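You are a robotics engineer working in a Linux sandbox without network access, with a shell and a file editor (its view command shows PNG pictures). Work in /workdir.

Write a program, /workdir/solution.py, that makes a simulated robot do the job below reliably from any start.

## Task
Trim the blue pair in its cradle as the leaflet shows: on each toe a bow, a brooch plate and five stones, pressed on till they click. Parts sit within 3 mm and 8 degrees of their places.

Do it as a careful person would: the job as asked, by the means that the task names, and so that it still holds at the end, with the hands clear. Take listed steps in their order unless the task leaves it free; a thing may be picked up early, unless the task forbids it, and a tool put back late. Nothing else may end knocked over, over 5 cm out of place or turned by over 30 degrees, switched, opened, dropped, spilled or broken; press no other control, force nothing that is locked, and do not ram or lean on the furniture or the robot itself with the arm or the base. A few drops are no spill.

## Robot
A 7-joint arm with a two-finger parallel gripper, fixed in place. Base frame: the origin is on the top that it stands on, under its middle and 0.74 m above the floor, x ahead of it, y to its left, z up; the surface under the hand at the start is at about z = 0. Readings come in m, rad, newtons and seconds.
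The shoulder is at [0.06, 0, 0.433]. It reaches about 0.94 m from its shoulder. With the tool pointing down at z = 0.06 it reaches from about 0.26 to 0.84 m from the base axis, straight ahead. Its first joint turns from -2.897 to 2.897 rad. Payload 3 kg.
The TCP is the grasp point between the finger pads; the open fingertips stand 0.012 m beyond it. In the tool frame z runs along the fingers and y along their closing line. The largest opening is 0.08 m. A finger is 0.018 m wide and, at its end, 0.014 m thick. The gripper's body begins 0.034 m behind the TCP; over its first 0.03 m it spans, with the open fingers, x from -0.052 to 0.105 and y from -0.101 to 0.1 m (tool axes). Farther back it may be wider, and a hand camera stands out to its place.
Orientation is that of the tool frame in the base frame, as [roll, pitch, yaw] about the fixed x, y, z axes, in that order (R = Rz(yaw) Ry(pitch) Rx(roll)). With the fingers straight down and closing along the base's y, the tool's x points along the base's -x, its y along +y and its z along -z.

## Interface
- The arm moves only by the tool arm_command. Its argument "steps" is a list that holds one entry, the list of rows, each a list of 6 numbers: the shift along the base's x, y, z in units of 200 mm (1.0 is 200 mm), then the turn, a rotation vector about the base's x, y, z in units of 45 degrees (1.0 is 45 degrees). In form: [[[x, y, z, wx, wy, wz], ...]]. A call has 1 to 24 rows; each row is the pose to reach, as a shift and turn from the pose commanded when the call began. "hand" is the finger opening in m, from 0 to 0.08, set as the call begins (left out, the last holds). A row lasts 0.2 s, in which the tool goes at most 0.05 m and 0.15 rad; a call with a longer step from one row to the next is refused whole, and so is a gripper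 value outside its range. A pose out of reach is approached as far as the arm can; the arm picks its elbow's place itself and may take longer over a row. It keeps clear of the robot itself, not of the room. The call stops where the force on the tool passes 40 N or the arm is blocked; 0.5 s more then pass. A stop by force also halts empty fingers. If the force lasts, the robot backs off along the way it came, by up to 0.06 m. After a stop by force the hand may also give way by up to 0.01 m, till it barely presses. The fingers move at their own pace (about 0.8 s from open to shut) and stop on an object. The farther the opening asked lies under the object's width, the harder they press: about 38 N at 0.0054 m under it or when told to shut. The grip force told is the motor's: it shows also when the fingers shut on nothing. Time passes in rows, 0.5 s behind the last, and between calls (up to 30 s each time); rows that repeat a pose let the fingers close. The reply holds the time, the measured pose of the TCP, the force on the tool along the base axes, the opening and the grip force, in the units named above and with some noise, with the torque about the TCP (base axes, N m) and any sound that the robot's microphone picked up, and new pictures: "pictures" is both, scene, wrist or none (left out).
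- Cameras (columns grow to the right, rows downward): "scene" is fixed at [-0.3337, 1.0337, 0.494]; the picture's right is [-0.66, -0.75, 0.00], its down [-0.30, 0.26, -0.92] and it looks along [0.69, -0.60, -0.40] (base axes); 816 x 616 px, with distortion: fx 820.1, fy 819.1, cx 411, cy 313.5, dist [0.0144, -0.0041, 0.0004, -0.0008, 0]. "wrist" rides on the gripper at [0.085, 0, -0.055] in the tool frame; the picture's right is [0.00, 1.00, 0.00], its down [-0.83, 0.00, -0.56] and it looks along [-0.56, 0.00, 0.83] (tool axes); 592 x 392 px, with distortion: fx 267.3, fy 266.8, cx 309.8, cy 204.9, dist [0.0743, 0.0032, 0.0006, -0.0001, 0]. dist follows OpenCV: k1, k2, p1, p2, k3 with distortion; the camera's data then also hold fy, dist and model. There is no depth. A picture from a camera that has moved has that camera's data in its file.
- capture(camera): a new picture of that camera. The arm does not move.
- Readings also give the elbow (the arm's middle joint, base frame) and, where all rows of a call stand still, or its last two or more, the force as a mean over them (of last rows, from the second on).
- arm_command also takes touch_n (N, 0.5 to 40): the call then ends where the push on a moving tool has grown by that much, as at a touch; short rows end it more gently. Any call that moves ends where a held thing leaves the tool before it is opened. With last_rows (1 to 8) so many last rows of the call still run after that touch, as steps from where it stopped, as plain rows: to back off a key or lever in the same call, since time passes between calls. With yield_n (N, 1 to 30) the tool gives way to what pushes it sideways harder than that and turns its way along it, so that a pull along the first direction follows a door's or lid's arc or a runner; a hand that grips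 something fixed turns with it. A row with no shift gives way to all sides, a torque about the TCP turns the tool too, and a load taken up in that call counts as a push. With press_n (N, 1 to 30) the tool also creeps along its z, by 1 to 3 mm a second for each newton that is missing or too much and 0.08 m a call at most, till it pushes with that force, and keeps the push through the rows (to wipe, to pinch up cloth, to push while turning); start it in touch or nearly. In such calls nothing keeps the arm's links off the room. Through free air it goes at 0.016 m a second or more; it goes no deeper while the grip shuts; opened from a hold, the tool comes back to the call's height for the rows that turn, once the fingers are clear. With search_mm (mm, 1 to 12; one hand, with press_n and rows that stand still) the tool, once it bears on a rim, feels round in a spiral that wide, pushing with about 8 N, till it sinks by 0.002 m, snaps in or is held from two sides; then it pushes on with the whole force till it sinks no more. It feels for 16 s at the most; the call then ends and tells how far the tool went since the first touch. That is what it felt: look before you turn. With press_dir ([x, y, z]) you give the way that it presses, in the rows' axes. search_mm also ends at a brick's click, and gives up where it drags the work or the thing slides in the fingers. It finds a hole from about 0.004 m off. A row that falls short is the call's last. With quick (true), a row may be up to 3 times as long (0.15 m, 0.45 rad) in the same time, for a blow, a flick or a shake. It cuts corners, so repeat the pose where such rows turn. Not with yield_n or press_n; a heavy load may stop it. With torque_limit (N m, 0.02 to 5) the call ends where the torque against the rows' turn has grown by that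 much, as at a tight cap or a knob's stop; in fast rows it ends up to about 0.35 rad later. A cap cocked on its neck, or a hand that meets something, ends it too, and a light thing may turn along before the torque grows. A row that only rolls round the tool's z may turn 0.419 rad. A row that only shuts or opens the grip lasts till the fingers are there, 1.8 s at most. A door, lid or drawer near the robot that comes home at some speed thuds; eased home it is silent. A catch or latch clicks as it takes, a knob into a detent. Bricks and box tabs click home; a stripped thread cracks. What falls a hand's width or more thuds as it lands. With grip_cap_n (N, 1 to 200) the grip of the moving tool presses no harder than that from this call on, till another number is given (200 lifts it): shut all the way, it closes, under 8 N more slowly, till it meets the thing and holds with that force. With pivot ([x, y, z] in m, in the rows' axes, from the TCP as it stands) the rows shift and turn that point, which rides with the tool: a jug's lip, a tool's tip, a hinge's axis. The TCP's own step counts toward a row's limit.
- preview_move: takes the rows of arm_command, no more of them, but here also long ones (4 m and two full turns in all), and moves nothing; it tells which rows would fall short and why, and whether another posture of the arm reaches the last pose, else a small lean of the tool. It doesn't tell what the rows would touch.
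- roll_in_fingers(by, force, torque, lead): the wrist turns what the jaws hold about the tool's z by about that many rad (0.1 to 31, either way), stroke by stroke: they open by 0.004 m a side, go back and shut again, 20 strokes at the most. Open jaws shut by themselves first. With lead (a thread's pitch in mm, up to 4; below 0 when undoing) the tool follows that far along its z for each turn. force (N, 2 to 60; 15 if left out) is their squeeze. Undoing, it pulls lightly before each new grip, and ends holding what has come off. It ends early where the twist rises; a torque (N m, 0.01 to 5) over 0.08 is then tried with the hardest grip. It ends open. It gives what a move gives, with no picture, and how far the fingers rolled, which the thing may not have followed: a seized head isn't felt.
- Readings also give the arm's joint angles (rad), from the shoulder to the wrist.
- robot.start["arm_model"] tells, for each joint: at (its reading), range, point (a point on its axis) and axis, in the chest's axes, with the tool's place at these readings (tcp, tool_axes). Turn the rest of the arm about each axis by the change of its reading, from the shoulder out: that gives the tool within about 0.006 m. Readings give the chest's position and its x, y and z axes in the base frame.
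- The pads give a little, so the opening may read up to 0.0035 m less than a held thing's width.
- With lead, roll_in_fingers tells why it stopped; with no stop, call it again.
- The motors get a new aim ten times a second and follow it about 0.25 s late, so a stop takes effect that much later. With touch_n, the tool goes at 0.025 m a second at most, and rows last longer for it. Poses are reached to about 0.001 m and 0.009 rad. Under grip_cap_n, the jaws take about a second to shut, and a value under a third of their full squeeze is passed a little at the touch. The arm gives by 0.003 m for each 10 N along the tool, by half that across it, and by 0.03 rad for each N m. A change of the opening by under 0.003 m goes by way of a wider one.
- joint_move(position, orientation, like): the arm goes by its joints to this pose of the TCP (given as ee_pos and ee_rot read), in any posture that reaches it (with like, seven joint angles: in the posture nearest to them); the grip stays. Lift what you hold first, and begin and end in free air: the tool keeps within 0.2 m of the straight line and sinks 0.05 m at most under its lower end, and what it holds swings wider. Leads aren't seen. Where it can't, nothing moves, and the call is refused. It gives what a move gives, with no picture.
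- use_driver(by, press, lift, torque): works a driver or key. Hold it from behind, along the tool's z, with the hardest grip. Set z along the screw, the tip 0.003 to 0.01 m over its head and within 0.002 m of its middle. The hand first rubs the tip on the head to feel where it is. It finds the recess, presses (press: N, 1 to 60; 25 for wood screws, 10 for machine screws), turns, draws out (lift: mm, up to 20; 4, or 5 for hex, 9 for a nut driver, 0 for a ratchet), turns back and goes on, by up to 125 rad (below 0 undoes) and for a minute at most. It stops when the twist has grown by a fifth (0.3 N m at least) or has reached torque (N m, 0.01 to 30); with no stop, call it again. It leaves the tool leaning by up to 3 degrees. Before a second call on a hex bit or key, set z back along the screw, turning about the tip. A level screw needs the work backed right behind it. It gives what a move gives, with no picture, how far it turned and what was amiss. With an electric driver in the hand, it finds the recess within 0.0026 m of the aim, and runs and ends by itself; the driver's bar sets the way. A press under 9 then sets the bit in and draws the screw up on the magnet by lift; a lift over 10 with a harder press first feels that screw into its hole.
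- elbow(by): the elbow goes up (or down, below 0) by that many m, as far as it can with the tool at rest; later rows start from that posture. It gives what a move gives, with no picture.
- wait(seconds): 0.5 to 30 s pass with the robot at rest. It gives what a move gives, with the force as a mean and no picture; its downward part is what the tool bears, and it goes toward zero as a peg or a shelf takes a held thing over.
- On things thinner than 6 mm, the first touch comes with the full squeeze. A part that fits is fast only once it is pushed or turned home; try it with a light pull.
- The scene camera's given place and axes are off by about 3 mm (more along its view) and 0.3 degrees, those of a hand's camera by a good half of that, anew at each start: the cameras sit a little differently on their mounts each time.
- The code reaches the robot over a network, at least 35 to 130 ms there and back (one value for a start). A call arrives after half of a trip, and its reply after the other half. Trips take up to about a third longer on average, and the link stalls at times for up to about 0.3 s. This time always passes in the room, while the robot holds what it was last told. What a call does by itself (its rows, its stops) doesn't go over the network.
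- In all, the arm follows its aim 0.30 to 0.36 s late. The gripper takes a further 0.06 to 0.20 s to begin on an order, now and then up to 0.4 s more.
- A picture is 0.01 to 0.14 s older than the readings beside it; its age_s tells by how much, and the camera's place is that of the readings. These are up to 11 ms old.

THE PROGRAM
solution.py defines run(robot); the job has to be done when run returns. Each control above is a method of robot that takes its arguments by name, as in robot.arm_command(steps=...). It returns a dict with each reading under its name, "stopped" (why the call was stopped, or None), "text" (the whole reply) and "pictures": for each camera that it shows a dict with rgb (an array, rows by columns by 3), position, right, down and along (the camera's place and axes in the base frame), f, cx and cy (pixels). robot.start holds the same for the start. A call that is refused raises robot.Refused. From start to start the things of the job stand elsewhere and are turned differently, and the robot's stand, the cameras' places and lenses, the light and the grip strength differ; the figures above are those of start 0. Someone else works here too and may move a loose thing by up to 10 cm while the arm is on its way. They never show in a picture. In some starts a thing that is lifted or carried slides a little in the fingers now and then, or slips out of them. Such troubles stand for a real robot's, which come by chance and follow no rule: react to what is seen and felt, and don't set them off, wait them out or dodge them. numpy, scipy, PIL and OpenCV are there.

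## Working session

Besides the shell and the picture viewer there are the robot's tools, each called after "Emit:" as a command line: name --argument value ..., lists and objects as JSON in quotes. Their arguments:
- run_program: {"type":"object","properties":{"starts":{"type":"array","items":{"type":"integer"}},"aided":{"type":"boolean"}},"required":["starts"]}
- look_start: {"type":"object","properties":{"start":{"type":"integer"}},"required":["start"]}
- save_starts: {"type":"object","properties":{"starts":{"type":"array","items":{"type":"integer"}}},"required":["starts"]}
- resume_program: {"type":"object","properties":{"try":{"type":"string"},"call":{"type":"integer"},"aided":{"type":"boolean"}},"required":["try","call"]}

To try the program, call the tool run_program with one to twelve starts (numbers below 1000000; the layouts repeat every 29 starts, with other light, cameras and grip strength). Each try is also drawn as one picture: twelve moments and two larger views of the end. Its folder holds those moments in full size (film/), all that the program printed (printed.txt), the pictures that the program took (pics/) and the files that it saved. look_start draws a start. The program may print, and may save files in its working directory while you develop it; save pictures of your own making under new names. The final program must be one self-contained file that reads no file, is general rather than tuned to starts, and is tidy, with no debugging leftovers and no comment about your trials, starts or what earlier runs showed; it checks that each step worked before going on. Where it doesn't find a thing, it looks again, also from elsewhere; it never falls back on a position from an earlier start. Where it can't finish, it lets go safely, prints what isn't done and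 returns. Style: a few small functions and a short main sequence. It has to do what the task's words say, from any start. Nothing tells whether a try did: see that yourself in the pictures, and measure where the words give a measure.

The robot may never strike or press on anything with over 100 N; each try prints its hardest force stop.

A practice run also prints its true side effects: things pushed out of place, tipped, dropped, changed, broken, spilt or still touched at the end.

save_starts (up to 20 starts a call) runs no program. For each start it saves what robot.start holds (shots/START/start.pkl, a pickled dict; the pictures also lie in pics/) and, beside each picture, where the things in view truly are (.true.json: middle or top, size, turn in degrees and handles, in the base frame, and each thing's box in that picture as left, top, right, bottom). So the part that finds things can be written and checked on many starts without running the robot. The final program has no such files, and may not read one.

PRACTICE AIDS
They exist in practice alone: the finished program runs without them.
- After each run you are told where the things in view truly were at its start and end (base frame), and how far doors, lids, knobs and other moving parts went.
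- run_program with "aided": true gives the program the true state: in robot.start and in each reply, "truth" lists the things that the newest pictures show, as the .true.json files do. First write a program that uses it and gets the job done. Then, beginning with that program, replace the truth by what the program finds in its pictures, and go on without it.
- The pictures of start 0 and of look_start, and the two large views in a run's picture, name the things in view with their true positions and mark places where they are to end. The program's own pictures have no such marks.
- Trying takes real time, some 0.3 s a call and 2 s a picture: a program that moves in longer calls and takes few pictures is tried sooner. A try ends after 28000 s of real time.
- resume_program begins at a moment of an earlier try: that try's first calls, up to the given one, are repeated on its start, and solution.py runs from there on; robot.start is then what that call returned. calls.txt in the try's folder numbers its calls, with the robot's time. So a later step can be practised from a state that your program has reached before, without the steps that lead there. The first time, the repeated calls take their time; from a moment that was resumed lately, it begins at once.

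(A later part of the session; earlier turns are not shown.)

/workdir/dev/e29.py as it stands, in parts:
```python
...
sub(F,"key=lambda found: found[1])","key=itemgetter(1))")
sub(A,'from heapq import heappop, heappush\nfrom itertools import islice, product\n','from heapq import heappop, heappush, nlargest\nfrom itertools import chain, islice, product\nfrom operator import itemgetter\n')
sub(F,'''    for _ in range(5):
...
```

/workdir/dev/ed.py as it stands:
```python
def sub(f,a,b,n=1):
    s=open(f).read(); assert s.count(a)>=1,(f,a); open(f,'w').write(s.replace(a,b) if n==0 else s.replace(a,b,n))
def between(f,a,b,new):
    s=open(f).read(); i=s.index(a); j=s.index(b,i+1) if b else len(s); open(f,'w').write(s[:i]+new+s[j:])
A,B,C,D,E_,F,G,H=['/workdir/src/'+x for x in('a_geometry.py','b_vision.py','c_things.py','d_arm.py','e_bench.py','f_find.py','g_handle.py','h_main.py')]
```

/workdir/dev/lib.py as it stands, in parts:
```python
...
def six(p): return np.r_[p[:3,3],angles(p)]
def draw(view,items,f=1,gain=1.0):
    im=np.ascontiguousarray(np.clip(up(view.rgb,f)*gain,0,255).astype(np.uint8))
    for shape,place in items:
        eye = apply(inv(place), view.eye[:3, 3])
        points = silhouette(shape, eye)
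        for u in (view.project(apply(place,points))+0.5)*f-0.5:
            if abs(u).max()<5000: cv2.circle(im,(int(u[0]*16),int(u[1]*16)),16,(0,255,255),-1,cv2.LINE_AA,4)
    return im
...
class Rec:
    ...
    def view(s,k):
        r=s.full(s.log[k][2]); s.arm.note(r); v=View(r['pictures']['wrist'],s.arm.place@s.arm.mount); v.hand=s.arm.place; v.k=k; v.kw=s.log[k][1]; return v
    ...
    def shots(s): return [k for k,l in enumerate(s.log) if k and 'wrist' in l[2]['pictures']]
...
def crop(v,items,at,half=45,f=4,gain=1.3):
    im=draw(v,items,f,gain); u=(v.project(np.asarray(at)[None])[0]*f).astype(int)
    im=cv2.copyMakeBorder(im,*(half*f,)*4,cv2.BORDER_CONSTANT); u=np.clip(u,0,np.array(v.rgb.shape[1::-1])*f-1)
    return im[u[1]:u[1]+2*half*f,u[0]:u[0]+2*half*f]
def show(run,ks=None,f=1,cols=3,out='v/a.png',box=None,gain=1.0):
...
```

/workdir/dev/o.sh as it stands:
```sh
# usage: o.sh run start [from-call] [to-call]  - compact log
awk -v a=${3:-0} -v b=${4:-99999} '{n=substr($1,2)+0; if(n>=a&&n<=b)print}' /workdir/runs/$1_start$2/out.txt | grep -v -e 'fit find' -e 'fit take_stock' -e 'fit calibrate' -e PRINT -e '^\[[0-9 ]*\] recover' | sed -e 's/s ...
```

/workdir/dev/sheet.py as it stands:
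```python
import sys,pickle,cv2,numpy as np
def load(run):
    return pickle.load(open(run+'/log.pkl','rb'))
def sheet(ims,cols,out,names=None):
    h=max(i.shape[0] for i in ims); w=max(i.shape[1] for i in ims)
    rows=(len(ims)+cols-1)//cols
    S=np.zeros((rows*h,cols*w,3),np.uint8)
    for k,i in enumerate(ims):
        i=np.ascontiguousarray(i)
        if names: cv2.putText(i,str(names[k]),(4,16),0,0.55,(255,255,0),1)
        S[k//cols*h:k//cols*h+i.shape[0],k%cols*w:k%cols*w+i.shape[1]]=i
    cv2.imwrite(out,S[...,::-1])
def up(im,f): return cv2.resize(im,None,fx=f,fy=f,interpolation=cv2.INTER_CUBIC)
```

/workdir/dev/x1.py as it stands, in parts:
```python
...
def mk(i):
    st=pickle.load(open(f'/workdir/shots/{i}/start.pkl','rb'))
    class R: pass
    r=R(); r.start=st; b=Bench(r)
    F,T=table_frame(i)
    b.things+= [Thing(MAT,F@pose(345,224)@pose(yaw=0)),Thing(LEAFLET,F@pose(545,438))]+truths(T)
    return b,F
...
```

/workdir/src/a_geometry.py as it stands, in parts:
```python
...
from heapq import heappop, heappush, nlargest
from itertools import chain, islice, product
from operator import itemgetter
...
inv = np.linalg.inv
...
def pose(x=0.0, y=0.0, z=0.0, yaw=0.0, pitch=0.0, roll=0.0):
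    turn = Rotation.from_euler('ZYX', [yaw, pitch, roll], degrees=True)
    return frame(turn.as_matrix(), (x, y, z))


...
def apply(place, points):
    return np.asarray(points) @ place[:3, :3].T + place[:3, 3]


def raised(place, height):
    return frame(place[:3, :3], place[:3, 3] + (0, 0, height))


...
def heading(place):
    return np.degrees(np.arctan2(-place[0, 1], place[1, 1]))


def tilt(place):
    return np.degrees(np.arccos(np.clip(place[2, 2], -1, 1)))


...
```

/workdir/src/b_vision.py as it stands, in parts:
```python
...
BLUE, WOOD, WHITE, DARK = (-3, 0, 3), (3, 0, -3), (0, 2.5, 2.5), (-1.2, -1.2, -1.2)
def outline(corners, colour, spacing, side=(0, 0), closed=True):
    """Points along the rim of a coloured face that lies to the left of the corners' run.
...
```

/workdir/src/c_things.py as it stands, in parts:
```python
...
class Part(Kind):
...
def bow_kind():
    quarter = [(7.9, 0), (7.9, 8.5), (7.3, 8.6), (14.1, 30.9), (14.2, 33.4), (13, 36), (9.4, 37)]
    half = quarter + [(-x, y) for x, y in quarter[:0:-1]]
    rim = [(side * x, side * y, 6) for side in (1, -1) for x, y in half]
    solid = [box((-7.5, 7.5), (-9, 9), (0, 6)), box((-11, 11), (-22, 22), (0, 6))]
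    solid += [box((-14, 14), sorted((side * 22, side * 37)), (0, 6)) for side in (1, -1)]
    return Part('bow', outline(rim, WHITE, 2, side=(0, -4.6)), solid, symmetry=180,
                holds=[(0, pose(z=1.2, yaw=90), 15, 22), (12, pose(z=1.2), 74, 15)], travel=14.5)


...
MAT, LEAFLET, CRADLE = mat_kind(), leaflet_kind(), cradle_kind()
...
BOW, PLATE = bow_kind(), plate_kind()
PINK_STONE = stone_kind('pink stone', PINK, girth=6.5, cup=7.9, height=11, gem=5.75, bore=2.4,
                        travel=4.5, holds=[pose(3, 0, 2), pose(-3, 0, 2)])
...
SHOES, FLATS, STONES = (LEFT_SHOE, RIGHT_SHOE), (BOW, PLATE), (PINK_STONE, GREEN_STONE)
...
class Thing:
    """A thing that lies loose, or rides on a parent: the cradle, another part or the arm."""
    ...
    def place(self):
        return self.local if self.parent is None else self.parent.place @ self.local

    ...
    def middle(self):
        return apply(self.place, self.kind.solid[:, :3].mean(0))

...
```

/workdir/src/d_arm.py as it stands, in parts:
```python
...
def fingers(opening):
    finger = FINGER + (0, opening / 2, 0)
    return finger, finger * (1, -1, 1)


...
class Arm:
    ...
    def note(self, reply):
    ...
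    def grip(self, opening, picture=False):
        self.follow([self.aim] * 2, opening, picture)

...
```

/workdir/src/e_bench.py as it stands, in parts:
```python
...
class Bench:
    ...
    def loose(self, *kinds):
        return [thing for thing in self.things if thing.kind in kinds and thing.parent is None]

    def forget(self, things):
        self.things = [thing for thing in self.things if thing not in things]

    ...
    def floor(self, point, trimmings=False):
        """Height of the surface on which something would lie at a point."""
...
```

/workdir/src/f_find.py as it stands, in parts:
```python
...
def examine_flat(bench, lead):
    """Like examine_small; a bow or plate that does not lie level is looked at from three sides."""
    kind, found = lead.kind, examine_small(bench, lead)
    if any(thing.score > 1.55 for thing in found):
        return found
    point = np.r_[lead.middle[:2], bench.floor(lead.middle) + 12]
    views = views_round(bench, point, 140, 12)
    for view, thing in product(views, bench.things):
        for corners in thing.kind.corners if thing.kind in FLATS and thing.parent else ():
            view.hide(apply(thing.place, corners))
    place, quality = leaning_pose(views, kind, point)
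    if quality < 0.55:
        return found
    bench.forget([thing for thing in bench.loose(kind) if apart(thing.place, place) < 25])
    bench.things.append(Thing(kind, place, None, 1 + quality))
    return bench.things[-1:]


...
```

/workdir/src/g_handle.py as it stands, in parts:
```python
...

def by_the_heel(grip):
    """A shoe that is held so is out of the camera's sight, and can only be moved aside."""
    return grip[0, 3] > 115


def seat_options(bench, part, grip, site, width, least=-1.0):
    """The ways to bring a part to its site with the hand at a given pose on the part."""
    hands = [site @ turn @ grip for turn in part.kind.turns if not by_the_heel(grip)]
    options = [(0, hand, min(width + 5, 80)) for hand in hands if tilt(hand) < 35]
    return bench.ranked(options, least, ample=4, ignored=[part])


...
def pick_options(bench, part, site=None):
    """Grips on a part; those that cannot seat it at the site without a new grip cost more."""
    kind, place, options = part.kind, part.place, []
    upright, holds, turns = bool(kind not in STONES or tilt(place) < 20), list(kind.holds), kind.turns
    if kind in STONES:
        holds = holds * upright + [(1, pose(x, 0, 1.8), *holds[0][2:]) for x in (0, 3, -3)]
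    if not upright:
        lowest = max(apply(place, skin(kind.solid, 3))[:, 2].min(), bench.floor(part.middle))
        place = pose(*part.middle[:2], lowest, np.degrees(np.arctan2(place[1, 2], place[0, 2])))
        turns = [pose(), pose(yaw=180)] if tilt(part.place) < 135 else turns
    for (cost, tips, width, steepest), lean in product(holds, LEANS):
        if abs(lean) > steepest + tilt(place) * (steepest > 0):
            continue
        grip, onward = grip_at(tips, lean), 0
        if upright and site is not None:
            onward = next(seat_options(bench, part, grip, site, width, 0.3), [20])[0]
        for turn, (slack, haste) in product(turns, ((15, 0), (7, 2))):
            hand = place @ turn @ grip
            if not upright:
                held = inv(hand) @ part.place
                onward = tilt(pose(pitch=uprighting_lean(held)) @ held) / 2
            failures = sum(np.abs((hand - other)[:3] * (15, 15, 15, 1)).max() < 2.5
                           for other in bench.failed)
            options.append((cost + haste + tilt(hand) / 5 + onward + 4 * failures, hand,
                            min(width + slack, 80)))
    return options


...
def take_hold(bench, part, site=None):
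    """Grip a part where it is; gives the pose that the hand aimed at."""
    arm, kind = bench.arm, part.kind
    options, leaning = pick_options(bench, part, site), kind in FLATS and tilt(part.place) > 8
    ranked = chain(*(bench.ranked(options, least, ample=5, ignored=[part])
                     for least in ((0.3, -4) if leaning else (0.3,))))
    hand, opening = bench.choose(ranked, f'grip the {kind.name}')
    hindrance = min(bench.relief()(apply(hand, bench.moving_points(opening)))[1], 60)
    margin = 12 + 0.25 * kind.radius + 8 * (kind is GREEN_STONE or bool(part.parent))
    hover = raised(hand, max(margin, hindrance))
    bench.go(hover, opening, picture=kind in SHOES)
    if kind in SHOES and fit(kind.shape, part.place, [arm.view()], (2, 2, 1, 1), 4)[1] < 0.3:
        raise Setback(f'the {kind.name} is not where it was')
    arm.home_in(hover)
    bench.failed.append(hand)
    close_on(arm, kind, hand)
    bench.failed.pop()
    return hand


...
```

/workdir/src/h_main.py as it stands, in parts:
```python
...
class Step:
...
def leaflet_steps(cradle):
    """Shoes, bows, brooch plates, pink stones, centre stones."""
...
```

```bash
cd /workdir; cat dev/lib.py; cat dev/j.py; ls runs/030_start84 runs/030_start84/film | head -40
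```

```text
import sys,glob,pickle,json,time
sys.path.insert(0,'/workdir/dev')
from sheet import sheet,up,load
exec(''.join(open(f).read() for f in sorted(glob.glob('/workdir/src/[a-z]_*.py'))))
np.set_printoptions(precision=1,suppress=True,linewidth=200)
def six(p): return np.r_[p[:3,3],angles(p)]
def draw(view,items,f=1,gain=1.0):
    im=np.ascontiguousarray(np.clip(up(view.rgb,f)*gain,0,255).astype(np.uint8))
    for shape,place in items:
        eye = apply(inv(place), view.eye[:3, 3])
        points = silhouette(shape, eye)
        for u in (view.project(apply(place,points))+0.5)*f-0.5:
            if abs(u).max()<5000: cv2.circle(im,(int(u[0]*16),int(u[1]*16)),16,(0,255,255),-1,cv2.LINE_AA,4)
    return im
def table_frame(i):
    T=json.load(open(f'/workdir/shots/{i%29}/pics/000_scene.true.json'))['things']
    b=[1000*np.array(t['centre']) for t in T if 'bow' in t['name']]; p=[1000*np.array(t['centre']) for t in T if 'plate' in t['name']]
    u=p[1]-b[0]; a=45*round(np.degrees(np.arctan2(u[1],u[0]))/45); F=pose(yaw=a)
    o=inv(F)@np.r_[b[0],1]; return F@pose(0,50*round((o[1]-580)/50)),T
class Rec:
    def __init__(s,run):
        s.log=pickle.load(open(f'/workdir/runs/{run}/tap.pkl','rb')); s.start=s.full(s.log[0][2]); s.arm=Arm(s); s.truth=s.start.get('truth')
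    def full(s,r):
        r=dict(r); r['pictures']={k:dict(p,rgb=cv2.imdecode(p['rgb'],1)) for k,p in r['pictures'].items()}; return r
    def view(s,k):
        r=s.full(s.log[k][2]); s.arm.note(r); v=View(r['pictures']['wrist'],s.arm.place@s.arm.mount); v.hand=s.arm.place; v.k=k; v.kw=s.log[k][1]; return v
    def tagged(s,t): return [s.view(k) for k,l in enumerate(s.log) if l[1].get('tag')==t]
    def shots(s): return [k for k,l in enumerate(s.log) if k and 'wrist' in l[2]['pictures']]
R10=['010_start%d'%i for i in (30,32,42,44,54,57,55,37)]
def truths(T):
    out=[]
    for t in T:
        c = 1000*np.array(t['centre']); z = 1000*t['foot_top_z'][0]
        if 'cradle' in t['name']: out.append(Thing(CRADLE, pose(c[0], c[1], 9, t['yaw']+90)))
        elif 'shoe' in t['name']: out.append(Thing(LEFT_SHOE if 'left' in t['name'] else RIGHT_SHOE, pose(c[0], c[1], z, t['yaw']-90) @ pose(-56)))
        elif 'bow' in t['name']: out.append(Thing(BOW, pose(c[0], c[1], z, t['yaw']+90)))
        elif 'plate' in t['name']: out.append(Thing(PLATE, pose(c[0], c[1], z, t['yaw'])))
        else: out.append(Thing(PINK_STONE if 'pink' in t['name'] else GREEN_STONE, pose(c[0], c[1], z)))
    return out
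def err(kind,P,TT):
    t=min((t for t in TT if t.kind is kind),key=lambda t:apart(t.place,P)); e=six(inv(t.place)@P); e[3]=wrapped(e[3],-kind.symmetry/2)%kind.symmetry if 0 else (e[3]+kind.symmetry/2)%kind.symmetry-kind.symmetry/2; return e
def calib(r,verbose=False):
    TT=truths(r.truth); c=[t for t in TT if t.kind is CRADLE][0]
    vs=r.tagged('cradle'); m0=r.arm.mount
    P,q=fit(CRADLE.shape,c.place@pose(2,-2,0,0.5),vs,(5,5,1,2),6,mount_slack=(3,3,3,0.3,0.3,0.3))
    P,q=fit(CRADLE.shape,P,vs,(5,5,1,2),2,mount_slack=(3,3,3,0.3,0.3,0.3))
    r.arm.mount=inv(vs[-1].hand)@vs[-1].eye
    if verbose: print('calib',six(inv(m0)@r.arm.mount).round(2).tolist(),'cradle err',err(CRADLE,P,TT).round(2).tolist(),round(q,2))
    return TT
def crop(v,items,at,half=45,f=4,gain=1.3):
    im=draw(v,items,f,gain); u=(v.project(np.asarray(at)[None])[0]*f).astype(int)
    im=cv2.copyMakeBorder(im,*(half*f,)*4,cv2.BORDER_CONSTANT); u=np.clip(u,0,np.array(v.rgb.shape[1::-1])*f-1)
    return im[u[1]:u[1]+2*half*f,u[0]:u[0]+2*half*f]
def show(run,ks=None,f=1,cols=3,out='v/a.png',box=None,gain=1.0):
    r=Rec(run); ims=[]; names=[]
    for k in (ks if ks is not None else r.shots()):
        v=r.view(k); fits=r.log[k][1].get('fits',[])
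        if fits: v.eye=fits[-1][5]
        im=draw(v,[(x[1].astype(float),x[3]) for x in fits if x[4]>0.55 or x[0]!='sightings'],f,gain)
        if box: im=im[int(box[1]*f):int(box[3]*f),int(box[0]*f):int(box[2]*f)]
        ims.append(im); names.append(k)
    sheet(ims,cols,out,names)
import pickle,sys,numpy as np
log=pickle.load(open(f'/workdir/runs/{sys.argv[1]}_start{sys.argv[2]}/tap.pkl','rb'))
for k in range(int(sys.argv[3]),int(sys.argv[4])+1):
    n,kw,r=log[k]
    if n=='preview_move': print(k,'preview',len(kw['steps'][0]),r['text'][:120].replace('\n',' ')); continue
    print(k,n[:5],len(kw['steps'][0]) if 'steps' in kw else '',{a:b for a,b in kw.items() if a not in('steps','fits','pictures','position','orientation','like')},r['t'],'q',np.round(r['joint angles'],2).tolist(),np.round(1000*np.array(r['ee_pos']),1).tolist(),'F',r['wrist_force'],'w',r['grip_width'],(r['stopped'] or '')[:18],[l[:200] for l in r['text'].split('\n') if l.startswith(('out of','heard'))] or '')
runs/030_start84:
calls.txt
film
film.png
out.txt
pics
printed.txt
solution.py
tap.pkl

runs/030_start84/film:
00_0s.png
01_41s.png
02_96s.png
03_118s.png
04_143s.png
05_179s.png
06_211s.png
07_262s.png
08_342s.png
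09_442s.png
10_596s.png
11_680s.png
```

```bash
cd /workdir; W=170 sh dev/o.sh 030 79 382 392 | grep -v "fit leaning"; W=170 sh dev/o.sh 030 69 226 233 | grep -v "fit leaning";  W=260 sh dev/o.sh 030 84 125 134 | grep -v "fit leaning"
```

```text
[382 1044]    fit <genexpr> [0.0,-0.0,-0.0,0.0,-0.3,0.6] q0.73
[382 1044]    fit <genexpr> [0.0,0.0,-0.0,0.1,-0.3,0.1] q0.73
[382 1044]    fit <genexpr> [-0.0,0.0,-0.0,-0.1,-0.0,0.2] q0.73
[382 1044]    fit <genexpr> [0.0,-0.0,0.0,0.0,-0.1,-0.3] q0.74
[382 1044]    fit <genexpr> [-0.0,0.0,-0.0,-0.1,-0.0,0.2] q0.73
[382 1044]    fit <genexpr> [0.0,-0.0,0.0,0.1,-0.4,-0.1] q0.73
[382 1044]    fit <genexpr> [0.0,0.0,0.0,-0.0,0.1,-0.1] q0.73
[382 1044]    fit <genexpr> [-0.0,0.0,-0.1,0.2,0.1,-0.5] q0.74
[382 1044] leaning_pose ('brooch plate',[230.8,264.7,21.6,90.7,-2.5,-31.4],32,0.74) (6s)
[382 1044] locate ('brooch plate',[230.8,264.7,21.6,90.7,-2.5,-31.4]) (9s)
[387 1057]     . touch [] z 35.0 F [1.6,-1.0,2.1] w 0.0552
[388 1058] SETBACK in pick the fingers met something above the brooch plate
[392 1068]     joint_move [0.52,-0.157,0.499,2.517,0.115,0.768,-0.873] [1.004,-0.143,0.012,2.525,0.007,0.754,-0.796]
[226 573]    fit <genexpr> [0.0,-0.1,0.0,-0.8,0.2,1.7] q0.69
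[226 573]    fit <genexpr> [-0.0,-0.1,-0.0,-0.3,-0.0,1.1] q0.68
[226 573]    fit <genexpr> [0.0,-0.1,0.1,-0.2,-0.1,0.7] q0.69
[226 573]    fit <genexpr> [0.0,-0.2,0.0,-0.2,0.6,0.5] q0.69
[226 573]    fit <genexpr> [-0.0,-0.1,-0.1,0.2,-0.1,-0.4] q0.70
[226 573]    fit <genexpr> [-0.0,-0.1,0.0,-0.2,-0.1,0.9] q0.69
[226 573]    fit <genexpr> [-0.0,-0.1,0.0,-0.2,-0.1,0.9] q0.69
[226 573]    fit <genexpr> [0.0,-0.1,-0.0,0.1,-0.1,-0.2] q0.70
[226 573] leaning_pose ('brooch plate',[376.2,388.8,18.7,42.2,-19.3,-1.4],19,0.7) (6s)
[226 573] locate ('brooch plate',[376.2,388.8,18.7,42.2,-19.3,-1.4]) (8s)
[230 587]     . touch [] z 32.5 F [0.1,-1.2,2.0] w 0.0559
[231 588] SETBACK in pick the fingers met something above the brooch plate
[127 279] take_stock mat [471,-15,0] -45 s1.00; leafl [741,-34,0] -46 s1.00; cradl [491,-39,9] -45 s1.00; rack [720,240,9] 133 s0.72; bow [584,126,9] -41 s0.98; brooc [797,161,21] 38 s0.74; brooc [744,214,21] -40 s0.72; centr [397,125,9] -0 s1.73; centr [726,1
[129 312]    fit <genexpr> [1.5,0.9,0.0,-0.4,0.0,0.0] q0.82
[131 316] sightings [('bow',[588.5,128.7,12.0],0,1.89)] 
[131 316] locate ('bow',[588.5,128.7,9.0,134.8,0.0,0.0]) 
[131 316] SETBACK in pick the hand finds no room to grip the bow
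[133 319] sightings [('pink ',[577.9,141.5,14.5],0,2.0)] 
[133 319] SETBACK in pick the hand finds no room to grip the pink stone
```

```bash
cd /workdir; cat > /tmp/p1.py <<'E'
import sys; sys.path.insert(0,'/workdir/dev')
from lib import *
ims=[]
for run,k,at in (('030_start84',131,(588,128,12)),('030_start69',226,(376,388,18)),('030_start79',382,(231,265,21))):
    r=Rec(run); ks=[s for s in r.shots() if s<=k]
    for s in ks[-2:]:
        v=r.view(s); ims.append(crop(v,[],at,half=90,f=2,gain=1.2))
sheet(ims,3,'v/a.png')
E
python3 /tmp/p1.py
```

```text
(no output)
```

View /workdir/v/a.png

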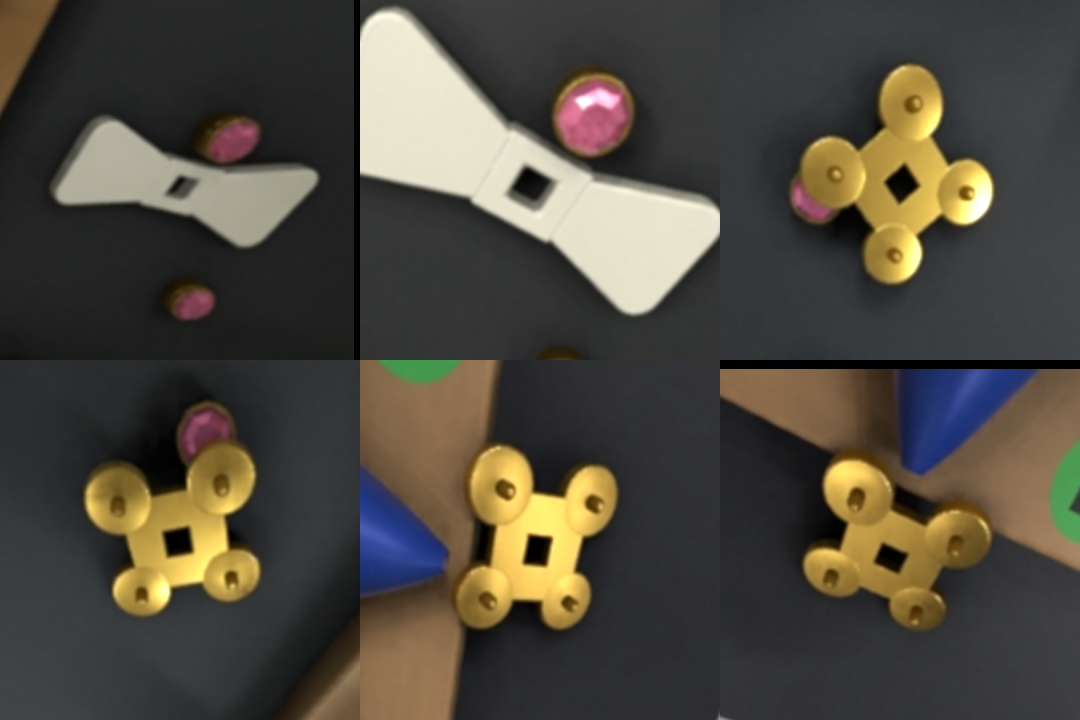

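```bash
cd /workdir; cat dev/x1.py; cat > /tmp/p2.py <<'E'
import sys; sys.path.insert(0,'/workdir/dev')
from lib import *
for run,ks,P in (('030_start69',(230,296,321,347),pose(376.2,388.8,18.7,42.2,-19.3,-1.4)),('030_start79',(332,359,387),pose(230.8,264.7,21.6,90.7,-2.5,-31.4))):
    r=Rec(run)
    for k in range(len(r.log)):
        n,kw,rep=r.log[k]
        if n=='arm_command' and kw.get('touch_n')==4 and k>200:
            r.arm.note(r.log[k-1][2]) if 'ee_rot' in r.log[k-1][2] else 0
            z0=r.arm.place[2,3]; goal=z0+200*kw['steps'][0][-1][2]
            r.arm.note(rep); h=r.arm.place
            print(run,k,'hand',six(h),'goal z',round(goal,1),'in plate',six(inv(P)@h),round(r.arm.width), 'lowest tips',[round(apply(h,f)[:,2].min(),1) for f in fingers(r.arm.width)])
E
python3 /tmp/p2.py; grep take_stock runs/030_start79/out.txt | grep -v fit| tail -1 | cut -c1-600;  grep take_stock runs/030_start69/out.txt | grep -v fit| tail -1 | cut -c1-600
```

```text
import sys; sys.path.insert(0,'/workdir/dev')
from lib import *
rng=np.random.default_rng(0)
def mk(i):
    st=pickle.load(open(f'/workdir/shots/{i}/start.pkl','rb'))
    class R: pass
    r=R(); r.start=st; b=Bench(r)
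    F,T=table_frame(i)
    b.things+= [Thing(MAT,F@pose(345,224)@pose(yaw=0)),Thing(LEAFLET,F@pose(545,438))]+truths(T)
    return b,F
def steps(b,path):
    P=[b.arm.aim]+path
    return max(norm(p[:3,3]-q[:3,3]) for p,q in zip(P,P[1:])), max(np.radians(norm(turn_between(p,q))) for p,q in zip(P,P[1:]))
def worst(b,path):
    c=b.gauge((),40); pts=b.moving_points(); P=[b.arm.aim]+path
    return min(c(apply(blend(p,q,s),pts))[0] for p,q in zip(P,P[1:]) for s in (0.25,0.5,0.75,1))
def put(b,h):
    b.arm.aim=b.arm.place=h; b.arm.wrist=wrapped(polar(h)[3],-135)
if __name__=='__main__':
  for i in map(int,sys.argv[1:]):
    b,F=mk(i); cr=b.loose(CRADLE)[0]; cst=Step('c',CRADLE); cst.part=cr
    out=[]
    for s in leaflet_steps(cst):
        
        if not b.loose(s.kind): continue
        part=b.loose(s.kind)[0]; site=s.host.part.place@s.slot; t=time.time()
        try:
            _,hand,op=next(b.ranked(pick_options(b,part,site),0.3,5,ignored=[part]))
        except StopIteration: print(i,s.name,'NO GRIP'); b.forget([part]); continue
        t1=time.time(); b.arm.width=80
        hover=raised(hand,12 + 0.25 * part.kind.radius + 8 * (part.kind is GREEN_STONE))
        p=b.route(hover,op); s1=steps(b,p); b.arm.width=op; w1=worst(b,p); n1=len(p)
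        put(b,hand); b.arm.width=op-15 ; part.hand_to(b.arm); b.arm.load=part; put(b,raised(hand,25))
        o=next(seat_options(b,s.kind,inv(part.local),site,b.arm.width),None)
        if o is None: print(i,s.name,'NO SEAT'); break
        t2=time.time(); hv=raised(o[1],s.kind.travel+6); p=b.route(hv); t3=time.time(); s2=steps(b,p); w2=worst(b,p)
        print(i,s.name[:14],f'opt {t1-t:.1f}s | go n{n1} {s1[0]:.0f} {s1[1]:.2f} clr {w1:.0f} | carry n{len(p)} {s2[0]:.0f} {s2[1]:.2f} clr {w2:.0f} zmax {max(h[2,3] for h in p):.0f} {t3-t2:.1f}s')
        put(b,hv); q=b.route(hv); assert len(q), 'empty'
        part.parent=s.host.part; part.local=s.slot; s.part=part; b.arm.load=None; put(b,raised(o[1],50))
030_start69 230 hand [372.4 385.6  32.5  83.1   8.7 -14.5] goal z 30.2 in plate [-0.1 -0.2 14.7 45.1 22.   0.1] 56 lowest tips [np.float64(9.0), np.float64(26.3)]
030_start69 255 hand [373.5 385.3  33.1 -96.8  -6.4  14.3] goal z 28.6 in plate [   0.7   -1.1   15.  -135.5  -19.7   -0.2] 64 lowest tips [np.float64(28.1), np.float64(9.0)]
030_start69 295 hand [373.3 385.3  32.1  83.2   7.4 -13.7] goal z 29.6 in plate [ 0.2 -1.  14.1 44.8 20.7  0.8] 56 lowest tips [np.float64(9.3), np.float64(25.6)]
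030_start69 320 hand [373.4 385.6  32.5 -97.2  -6.5  13.2] goal z 28.9 in plate [   0.6   -0.8   14.4 -135.8  -19.9   -1.2] 64 lowest tips [np.float64(26.8), np.float64(9.2)]
030_start69 346 hand [372.2 385.9  31.7 -95.7  -0.1  13.3] goal z 28.8 in plate [  -0.3    0.2   13.9 -136.   -13.3   -1. ] 64 lowest tips [np.float64(27.0), np.float64(9.2)]
030_start79 209 hand [297.4 681.4  35.1  90.1  -0.2   0.3] goal z 34.0 in plate [416.  -58.8 -41.3   0.7   2.2  31.7] 30 lowest tips [np.float64(22.8), np.float64(22.6)]
030_start79 232 hand [372.9 681.1  30.5  -0.1   0.2   0.2] goal z 30.5 in plate [ 414.6 -120.8  -84.5  -90.9   31.6   -2.8] 52 lowest tips [np.float64(18.3), np.float64(18.0)]
030_start79 263 hand [284.2 369.1  70.9 173.3  20.3  -8.7] goal z 71.2 in plate [105.8 -70.    9.7  83.8 -10.6  -2.6] 52 lowest tips [np.float64(50.7), np.float64(60.0)]
030_start79 332 hand [ 224.7  263.9   34.7 -138.3    3.    19.1] goal z 30.9 in plate [ -0.2  -1.6  14.4 135.1 -21.9  -0.7] 55 lowest tips [np.float64(31.7), np.float64(9.0)]
030_start79 359 hand [ 224.5  263.9   34.1 -138.5    2.1   18.3] goal z 30.7 in plate [ -0.2  -1.1  14.  135.2 -22.8  -1.5] 55 lowest tips [np.float64(30.8), np.float64(9.0)]
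030_start79 387 hand [ 223.4  264.5   35.  -138.4    3.1   19.5] goal z 31.1 in plate [  0.5  -0.7  15.3 134.9 -21.8  -0.2] 55 lowest tips [np.float64(32.1), np.float64(9.1)]
[370 989] take_stock mat [343, 316, 0] 0 s1.00; leafl [544, 539, 0] 0 s1.00; cradl [375, 320, 9] 0 s1.00; rack [337, 679, 9] 179 s0.70; brooc [228, 265, 9] 84 s0.91; brooc [444, 681, 21] 89 s0.80; centr [210, 523, 9] -0 s1.77; centr [351, 551, 9] -0 s1.72; pink  [205, 457, 9] -0 s1.51; pink  [259, 487, 9] -0 s1.48; pink  [315, 603, 9] -0 s1.47; pink  [418, 625, 9] -0 s1.42; pink  [484, 148, 9] -0 s1.28; pink  [506, 559, 9] -0 s1.26; pink  [458, 571, 9] -0 s1.17; pink  [145, 467, 0] -0 s1.10 (34s)
[332 885] take_stock mat [344, 216, 0] 0 s1.00; leafl [551, 428, 0] 1 s1.00; cradl [375, 220, 9] 0 s1.00; rack [337, 579, 9] 179 s0.71; brooc [375, 389, 9] 42 s0.93; brooc [447, 580, 21] 89 s0.78; centr [480, 361, 9] -0 s1.61; centr [380, 69, 9] -0 s1.38; pink  [256, 380, 9] -0 s1.45; pink  [196, 386, 9] -0 s1.44; pink  [320, 464, 9] -0 s1.39; pink  [454, 426, 9] -0 s1.35; pink  [398, 456, 9] -0 s1.35; pink  [446, 378, 9] -0 s1.32; pink  [-7, 373, 0] -0 s0.84; pink  [398, 398, 9] -0 s0.54 (36s)
```

```bash
cd /workdir; cat > /tmp/p1.py <<'E'
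import sys; sys.path.insert(0,'/workdir/dev')
from lib import *
ims=[];nm=[]
for run,ks in (('030_start59',(371,375,402,408)),('030_start67',(96,100,115,120,128))):
    r=Rec(run)
    for k in ks:
        s=[s for s in r.shots() if s<=k][-1]
        v=r.view(s); ims.append(draw(v,[],1,1.2)); nm.append(s)
sheet(ims,3,'v/a.png',nm)
E
python3 /tmp/p1.py;  W=200 sh dev/o.sh 030 59 353 372 | grep -v "fit leaning"; W=200 sh dev/o.sh 030 67 84 101
```

```text
[353 874] pick ([0.2,0.0,9.7,-0.0,0.2,0.0],'w',36.8,'polar',[49.0,542.0,56.0,36.0,29.0,-1.0],'grip',22.0) 
[355 878]    fit <genexpr> [2.0,-0.3,-1.8,-0.3,0.6,0.2] q0.92
[355 878]    fit <genexpr> [1.9,-0.3,-1.7,-0.3,0.7,0.2] q0.87
[355 878] check_load ('SLID',[-1.8,0.3,11.5,0.3,-0.5,-0.3]) 
[357 880]    fit <genexpr> [0.2,-0.0,-0.2,-0.0,-0.4,0.0] q0.90
[357 880]    fit <genexpr> [0.1,-0.0,-0.1,0.2,-0.4,0.0] q0.87
[359 882]     . touch [] z 99.2 F [0.7,1.5,0.2] w 0.0368
[361 885]     . touch [] z 97.7 F [-0.3,-1.4,-0.6] w 0.0368
[363 888]     . touch [] z 97.8 F [0.3,0.9,-1.4] w 0.0368
[365 891]     . touch [] z 98.2 F [-0.3,-0.7,-0.4] w 0.0368
[366 893]     .  [] z 94.8 F [2.5,1.6,2.3] w 0.0368
[367 894]     .  [] z 92.4 F [3.1,1.4,2.7] w 0.0368
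[368 896]     .  [] z 89.6 F [0.5,-0.5,4.1] w 0.0368
[369 898]     .  [] z 89.6 F [-0.3,-1.0,6.4] w 0.0368
[370 900] seat ([402.4,329.9,78.0,173.9,0.0,0.0],'hand',[401.6,328.5,89.6,84.6,-0.2,-0.1],'twist',15) 
[371 902]    fit verify_trimming [-0.3,0.4,0.0,0.5,0.0,0.0] q0.96
[371 902] verify_trimming [0.4,0.3,6.0,-89.5,0.0,0.0] 
[371 902] do_step DONE 5 brooch plate on the left shoe (56s)
[84 220] SETBACK in seat the right shoe has slipped out
[88 228]     joint_move [0.883,-0.147,-0.255,2.52,-0.047,0.763,-0.749] [0.649,-0.141,-0.019,2.52,0.002,0.763,-0.785]
[94 236] take_stock mat [345,263,0] 0 s1.00; leafl [545,488,0] 0 s1.00; cradl [373,270,9] -0 s1.00; right [442,170,27] 160 s0.60; rack [339,626,9] 0 s0.66; bow [297,631,21] 175 s0.98; bow [228,628,21]
[96 270]    fit <genexpr> [0.1,0.2,0.0,0.0,0.0,0.0] q0.59
[100 278]    fit fit_shoe [-2.7,-0.6,-0.1,-1.5,-1.0,0.1] q0.08
[100 278]    fit fit_shoe [-1.7,0.1,-0.1,0.1,-1.2,0.0] q0.08
[100 278]    fit fit_shoe [2.1,-0.9,4.2,-1.0,1.6,0.5] q0.13
[100 278]    fit fit_shoe [0.7,0.2,1.1,0.3,0.8,0.3] q0.12
[100 278] SETBACK in locate no right shoe was found
```

View /workdir/v/a.png

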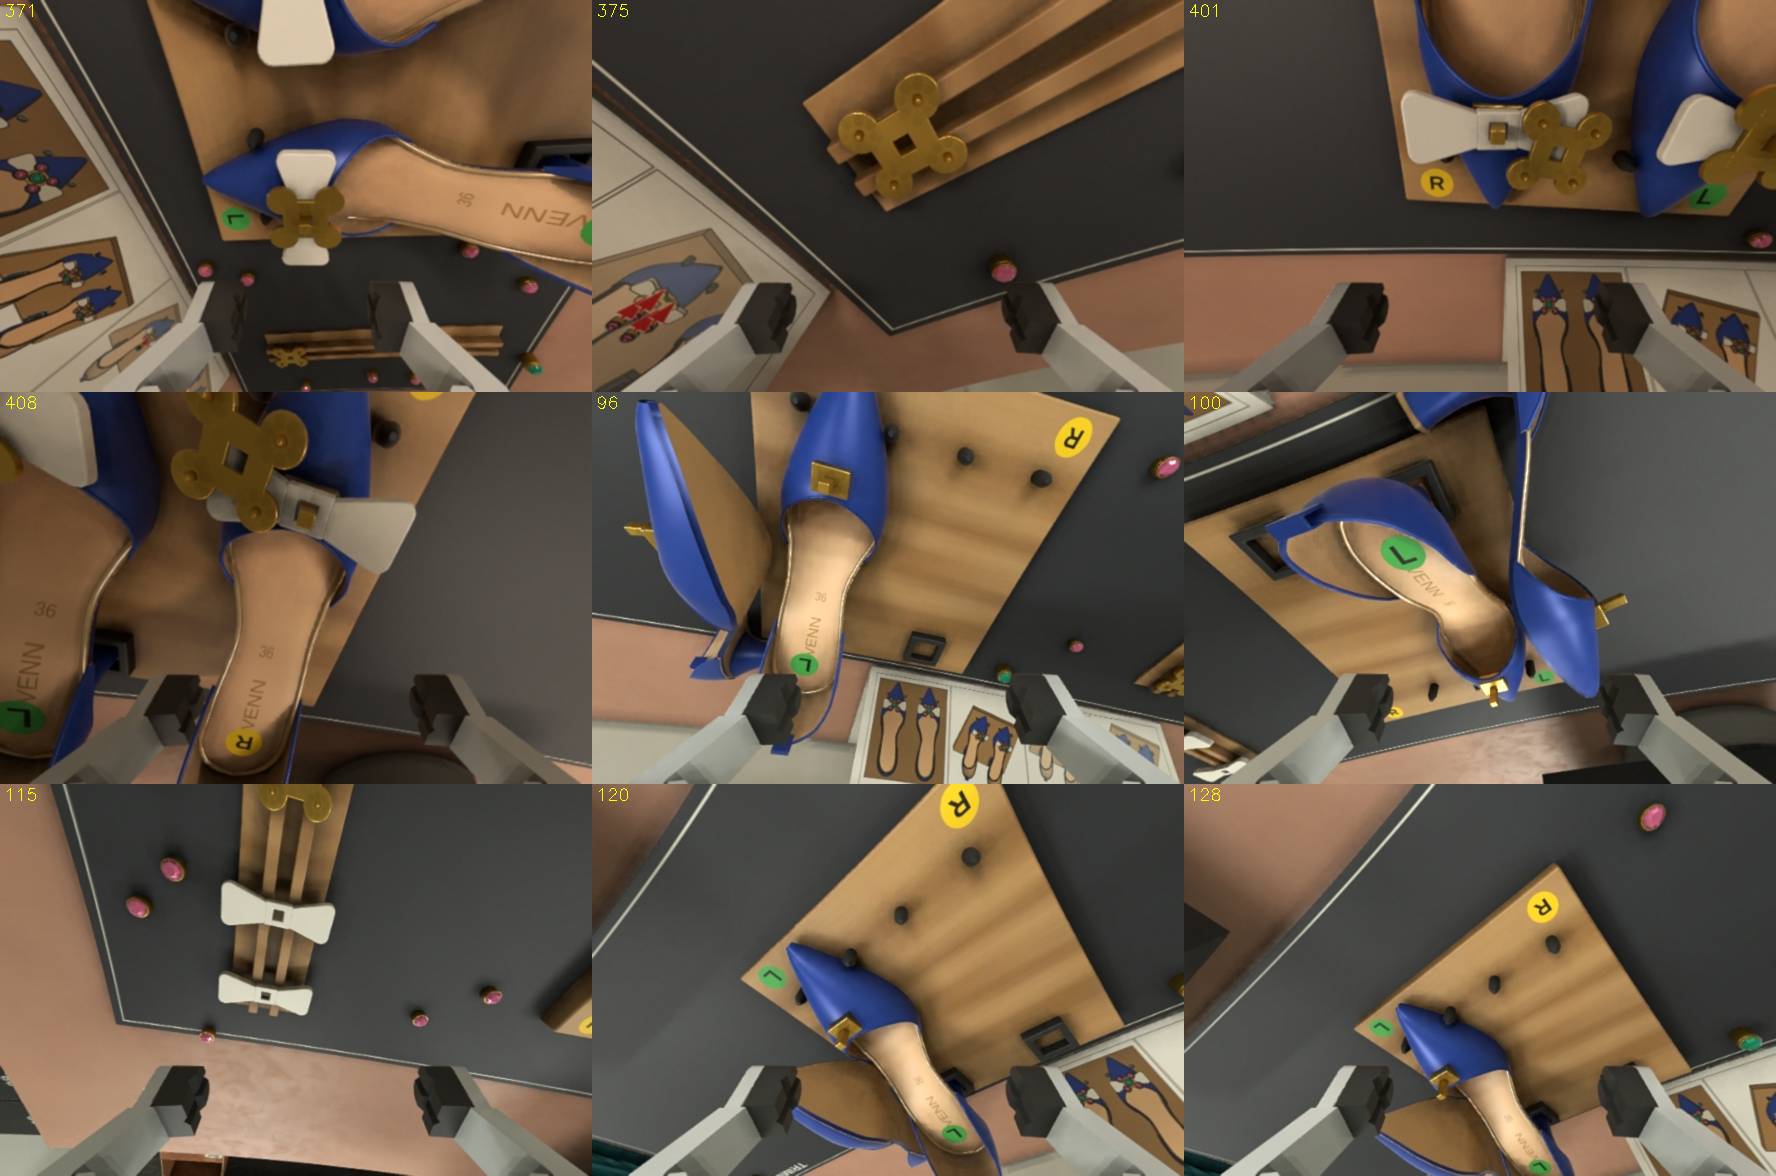

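```bash
cd /workdir; W=330 sh dev/o.sh 030 59 385 412 | grep -v -e "fit leaning" -e "genexpr"; python3 dev/j.py 030 59 400 408 | cut -c1-150; cat > /tmp/p1.py <<'E'
import sys; sys.path.insert(0,'/workdir/dev')
from lib import *
show('030_start59',[s for s in Rec('030_start59').shots() if 400<s<=408],1,3)
E
python3 /tmp/p1.py
```

```text
[385 927] DROP brooch plate [406.6,244.0,109.3,79.7,0.1,0.2] 12 15
[387 930] SETBACK in seat the brooch plate has slipped out
[391 937]     joint_move [-0.103,-0.18,0.684,2.522,0.169,0.761,-0.915] [0.555,-0.14,0.023,2.519,0.007,0.766,-0.792]
[397 944] take_stock mat [344,225,0] -0 s1.00; leafl [545,439,0] 0 s1.00; cradl [343,278,9] 177 s1.00; rack [338,579,9] -0 s0.73; brooc [391,276,27] 10 s0.54; centr [159,619,9] -0 s1.96; pink  [192,422,9] -0 s1.56; pink  [345,656,9] -0 s1.55; pink  [286,662,9] -0 s1.54; pink  [266,426,9] -0 s1.52; pink  [204,478,9] -0 s1.51; pin
[401 981] sightings [] 
[408 994] leaning_pose ('brooch plate',[416.4,277.9,43.6,18.5,-7.6,-10.2],13,0.27) (5s)
[410 1003] sightings [] 
400 preview 3 every row is in reach
401 arm_c 5 {'hand': 0.08} 980.6 q [0.41, 0.37, 0.08, 2.55, -0.14, 0.22, 0.62] [444.3, 217.9, 132.9] F [-0.5, -0.7, 0.6] w 0.0798  
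402 preview 7 every row is in reach
403 arm_c 9 {'hand': 0.08} 984.2 q [0.49, 0.38, -0.02, 2.61, 0.06, 0.16, 1.05] [438.2, 186.4, 123.0] F [-0.1, -0.1, -0.2] w 0.0798  
404 preview 16 every row is in reach
405 arm_c 18 {'hand': 0.08} 989.0 q [0.28, 0.44, 0.29, 2.52, -0.54, 0.24, -0.3] [407.1, 273.9, 122.3] F [0.3, -0.2, 0.4] w 0.0798  
406 preview 16 every row is in reach
407 preview 16 every row is in reach
408 arm_c 18 {'hand': 0.08} 994.2 q [-0.13, 0.38, 0.51, 2.72, -1.14, 0.2, -1.89] [341.0, 207.2, 123.1] F [-1.2, -0.1, 0.2] w 0.0798  
```

```bash
cd /workdir; cat > /tmp/p3.py <<'E'
import sys,re; sys.path.insert(0,'/workdir/dev')
from lib import *
tot=np.zeros(4)
for d in sorted(glob.glob('/workdir/runs/029_start*')):
    r=Rec(d.split('/')[-1]); L=open(d+'/out.txt').read().split('\n')
    c=[l for l in L if 'take_stock mat' in l][-1]; m=re.search(r'cradl \[(.*?)\] (\S+)',c); C=pose(*eval(m.group(1)),float(m.group(2)))
    picks=[int(l[1:].split()[0]) for l in L if re.match(r'\[[\d ]*\] pick ',l)]; seats=[int(l[1:].split()[0]) for l in L if re.match(r'\[[\d ]*\] seat ',l)]
    n=np.zeros(4); last=None
    for p in picks[2:]:
        e=[s for s in seats if s>p]
        if not e: continue
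        for k in range(p+1,e[0]):
            nm,kw,rep=r.log[k]
            if nm!='arm_command' or 'touch_n' in kw or 'press_n' in kw: continue
            rows=np.array(kw['steps'][0]); end=1000*np.array(rep['ee_pos']); P=end+200*(rows[:,:3]-rows[-1,:3]); q=apply(inv(C),P)
            over=(q[:,0]>-45)&(q[:,0]<125)&(abs(abs(q[:,1])-56)<35)
            near=(q[:,0]>-100)&(q[:,0]<=-45)&(abs(abs(q[:,1])-56)<35)
            n+=len(rows),over.sum(),near.sum(),0
    print(d[-12:],round(heading(C)),n); tot+=n
print(tot)
E
python3 /tmp/p3.py; grep -h "slipped out" runs/02[0-9]_*/out.txt | grep SETBACK | sed 's/.*SETBACK//' | sort | uniq -c
```

```text
/029_start58 0 [510.  74. 185.   0.]
/029_start60 139 [307.  37. 121.   0.]
/029_start62 8 [416.  79. 163.   0.]
/029_start64 -45 [308.  23. 127.   0.]
/029_start68 0 [252.  30.  91.   0.]
/029_start70 -8 [290.  36. 106.   0.]
/029_start76 -45 [272.  27. 105.   0.]
/029_start77 0 [321.  46. 104.   0.]
/029_start78 -45 [333.  41. 115.   0.]
/029_start82 0 [284.  37. 109.   0.]
[3293.  430. 1226.    0.]
      8  in seat the bow has slipped out
      6  in seat the brooch plate has slipped out
      2  in seat the pink stone has slipped out
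      3  in seat the right shoe has slipped out
```

```bash
cd /workdir; cp -r src src_030; cat > /tmp/e1.py <<'E'
import sys; sys.path.insert(0,'/workdir/dev')
from ed import *
sub(C,"""    return Part('bow', outline(rim, WHITE, 2, side=(0, -4.6)), solid, symmetry=180,
                holds=[(0, pose(z=1.2, yaw=90), 15, 22), (12, pose(z=1.2), 74, 15)], travel=14.5)
""","""    holds = [(0, pose(z=1.2, yaw=90), 15, 22), (12, pose(z=1.2), 74, 15)]
    holds += [(30, pose(0, y, 1.2, 90), 28, 22) for y in (32, -32)]
    return Part('bow', outline(rim, WHITE, 2, side=(0, -4.6)), solid, symmetry=180, holds=holds,
                travel=14.5)
""")
between(G,"def by_the_heel","def seat_options",'''def makeshift(grip):
    """A part that is held by its heel, by a wing or aslant can only be moved aside."""
    return grip[0, 3] > 115 or abs(grip[1, 3]) > 25 or abs(grip[2, 1]) > 0.1


''')
sub(G,"by_the_heel","makeshift",0)
sub(G,"tilt(place) * (steepest > 0)","tilt(place) * (kind not in SHOES)")
sub(G,"""    options, leaning = pick_options(bench, part, site), kind in FLATS and tilt(part.place) > 8
    ranked = chain(*(bench.ranked(options, least, ample=5, ignored=[part])
                     for least in ((0.3, -4) if leaning else (0.3,))))
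    hand, opening""","""    options, slant = pick_options(bench, part, site), tilt(part.place)
    if kind in FLATS and slant > 8:
        level = Thing(kind, pose(*raised(part.place, -slant / 6)[:3, 3], heading(part.place)))
        options += [(cost + 20, *option) for cost, *option in pick_options(bench, level)]
    ranked = bench.ranked(options, least=0.3, ample=5, ignored=[part])
    hand, opening""")
sub(A,"from itertools import chain, islice, product","from itertools import islice, product")
sub(F,"point = np.r_[lead.middle[:2], bench.floor(lead.middle) + 12]","point = np.r_[lead.middle[:2], max(bench.floor(lead.middle) + 12, lead.middle[2] - 12)]")
sub(F,"if thing.kind in FLATS and thing.parent else ()","if thing.kind is kind and thing.parent else ()")
E
python3 /tmp/e1.py; grep -n "chain" src/*; cat > /tmp/p4.py <<'E'
import sys; sys.path.insert(0,'/workdir/dev')
from x1 import *
def case(i,cr,things,P,kind):
    b,F=mk(i%29); b.forget(b.loose(*SHOES,*FLATS,*STONES,CRADLE)); c=Thing(CRADLE,cr); b.things.append(c)
    cst=Step('c',CRADLE); cst.part=c; S=leaflet_steps(cst)
    for s in S[:4]: s.part=Thing(s.kind,s.slot,s.host.part); b.things.append(s.part)
    b.things+=[Thing(PINK_STONE,pose(*p)) for p in things]; part=Thing(kind,P); b.things.append(part); site=S[4].site if kind is PLATE else S[2].site
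    if kind is BOW: b.forget([S[2].part])
    options=pick_options(b,part,site); slant=tilt(P)
    if slant>8:
        level = Thing(kind, pose(*raised(part.place, -slant / 6)[:3, 3], heading(part.place)))
        options += [(cost + 20, *option) for cost, *option in pick_options(b, level)]
    for cost,h,o in islice(b.ranked(options,0.3,5,ignored=[part]),5): print(i,round(cost,1),six(h),six(inv(P)@h),o,makeshift(inv(P)@h))
case(69,pose(375,220,9),[(398,398,9)],pose(376.2,388.8,18.7,42.2,-19.3,-1.4),PLATE)
case(79,pose(375,320,9),[],pose(230.8,264.7,21.6,90.7,-2.5,-31.4),PLATE)
case(84,pose(491,-39,9,-45),[(577.9,141.5,9)],pose(588.5,128.7,9,134.8),BOW)
E
python3 /tmp/p4.py
```

```text
69 27.1 [376.2 388.8  24.8  86.7   0.    0. ] [ 2.  -0.1  5.7 46.4 12.6 14.8] 64 True
69 28.5 [376.2 388.5  25.9  86.7   8.    0. ] [ 2.2 -0.4  6.9 48.6 20.3 15.4] 64 True
69 29.9 [376.2 388.4  26.7  86.7  15.    0. ] [ 2.3 -0.5  7.6 50.7 27.1 16.2] 64 True
69 31.3 [376.2 388.3  27.3  86.7  22.    0. ] [ 2.5 -0.5  8.2 53.  33.8 17.4] 64 True
69 32.4 [376.2 388.8  24.8 -93.3   0.    0. ] [   2.    -0.1    5.7 -133.6  -12.6  -14.8] 64 True
79 20.6 [230.8 264.7  26.2  -0.8   0.    0. ] [  0.2  -2.4   3.9 -91.8  31.3  -3.4] 52 False
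79 22.6 [230.8 264.7  26.2  -0.8   0.    0. ] [  0.2  -2.4   3.9 -91.8  31.3  -3.4] 44 False
79 28.6 [230.8 264.7  29.3  -0.8   0.    0. ] [  0.3  -4.    6.5 -91.8  31.3  -3.4] 52 False
79 30.6 [230.8 264.7  29.3  -0.8   0.    0. ] [  0.3  -4.    6.5 -91.8  31.3  -3.4] 44 False
84 50.7 [611.2 151.2  22.5  44.8   0.    0. ] [  0.  -32.   13.5 -90.    0.    0. ] 43 True
84 52.3 [611.  151.1  23.6  44.8   8.    0. ] [ -0.  -31.7  14.6 -90.    8.    0. ] 43 True
84 52.5 [611.4 151.4  23.6  44.8  -8.   -0. ] [  0.  -32.3  14.6 -90.   -8.    0. ] 43 True
84 52.7 [611.2 151.2  22.5  44.8   0.    0. ] [  0.  -32.   13.5 -90.    0.    0. ] 35 True
84 53.7 [610.9 150.9  24.4  44.8  15.   -0. ] [  0.  -31.6  15.4 -90.   15.    0. ] 43 True
```

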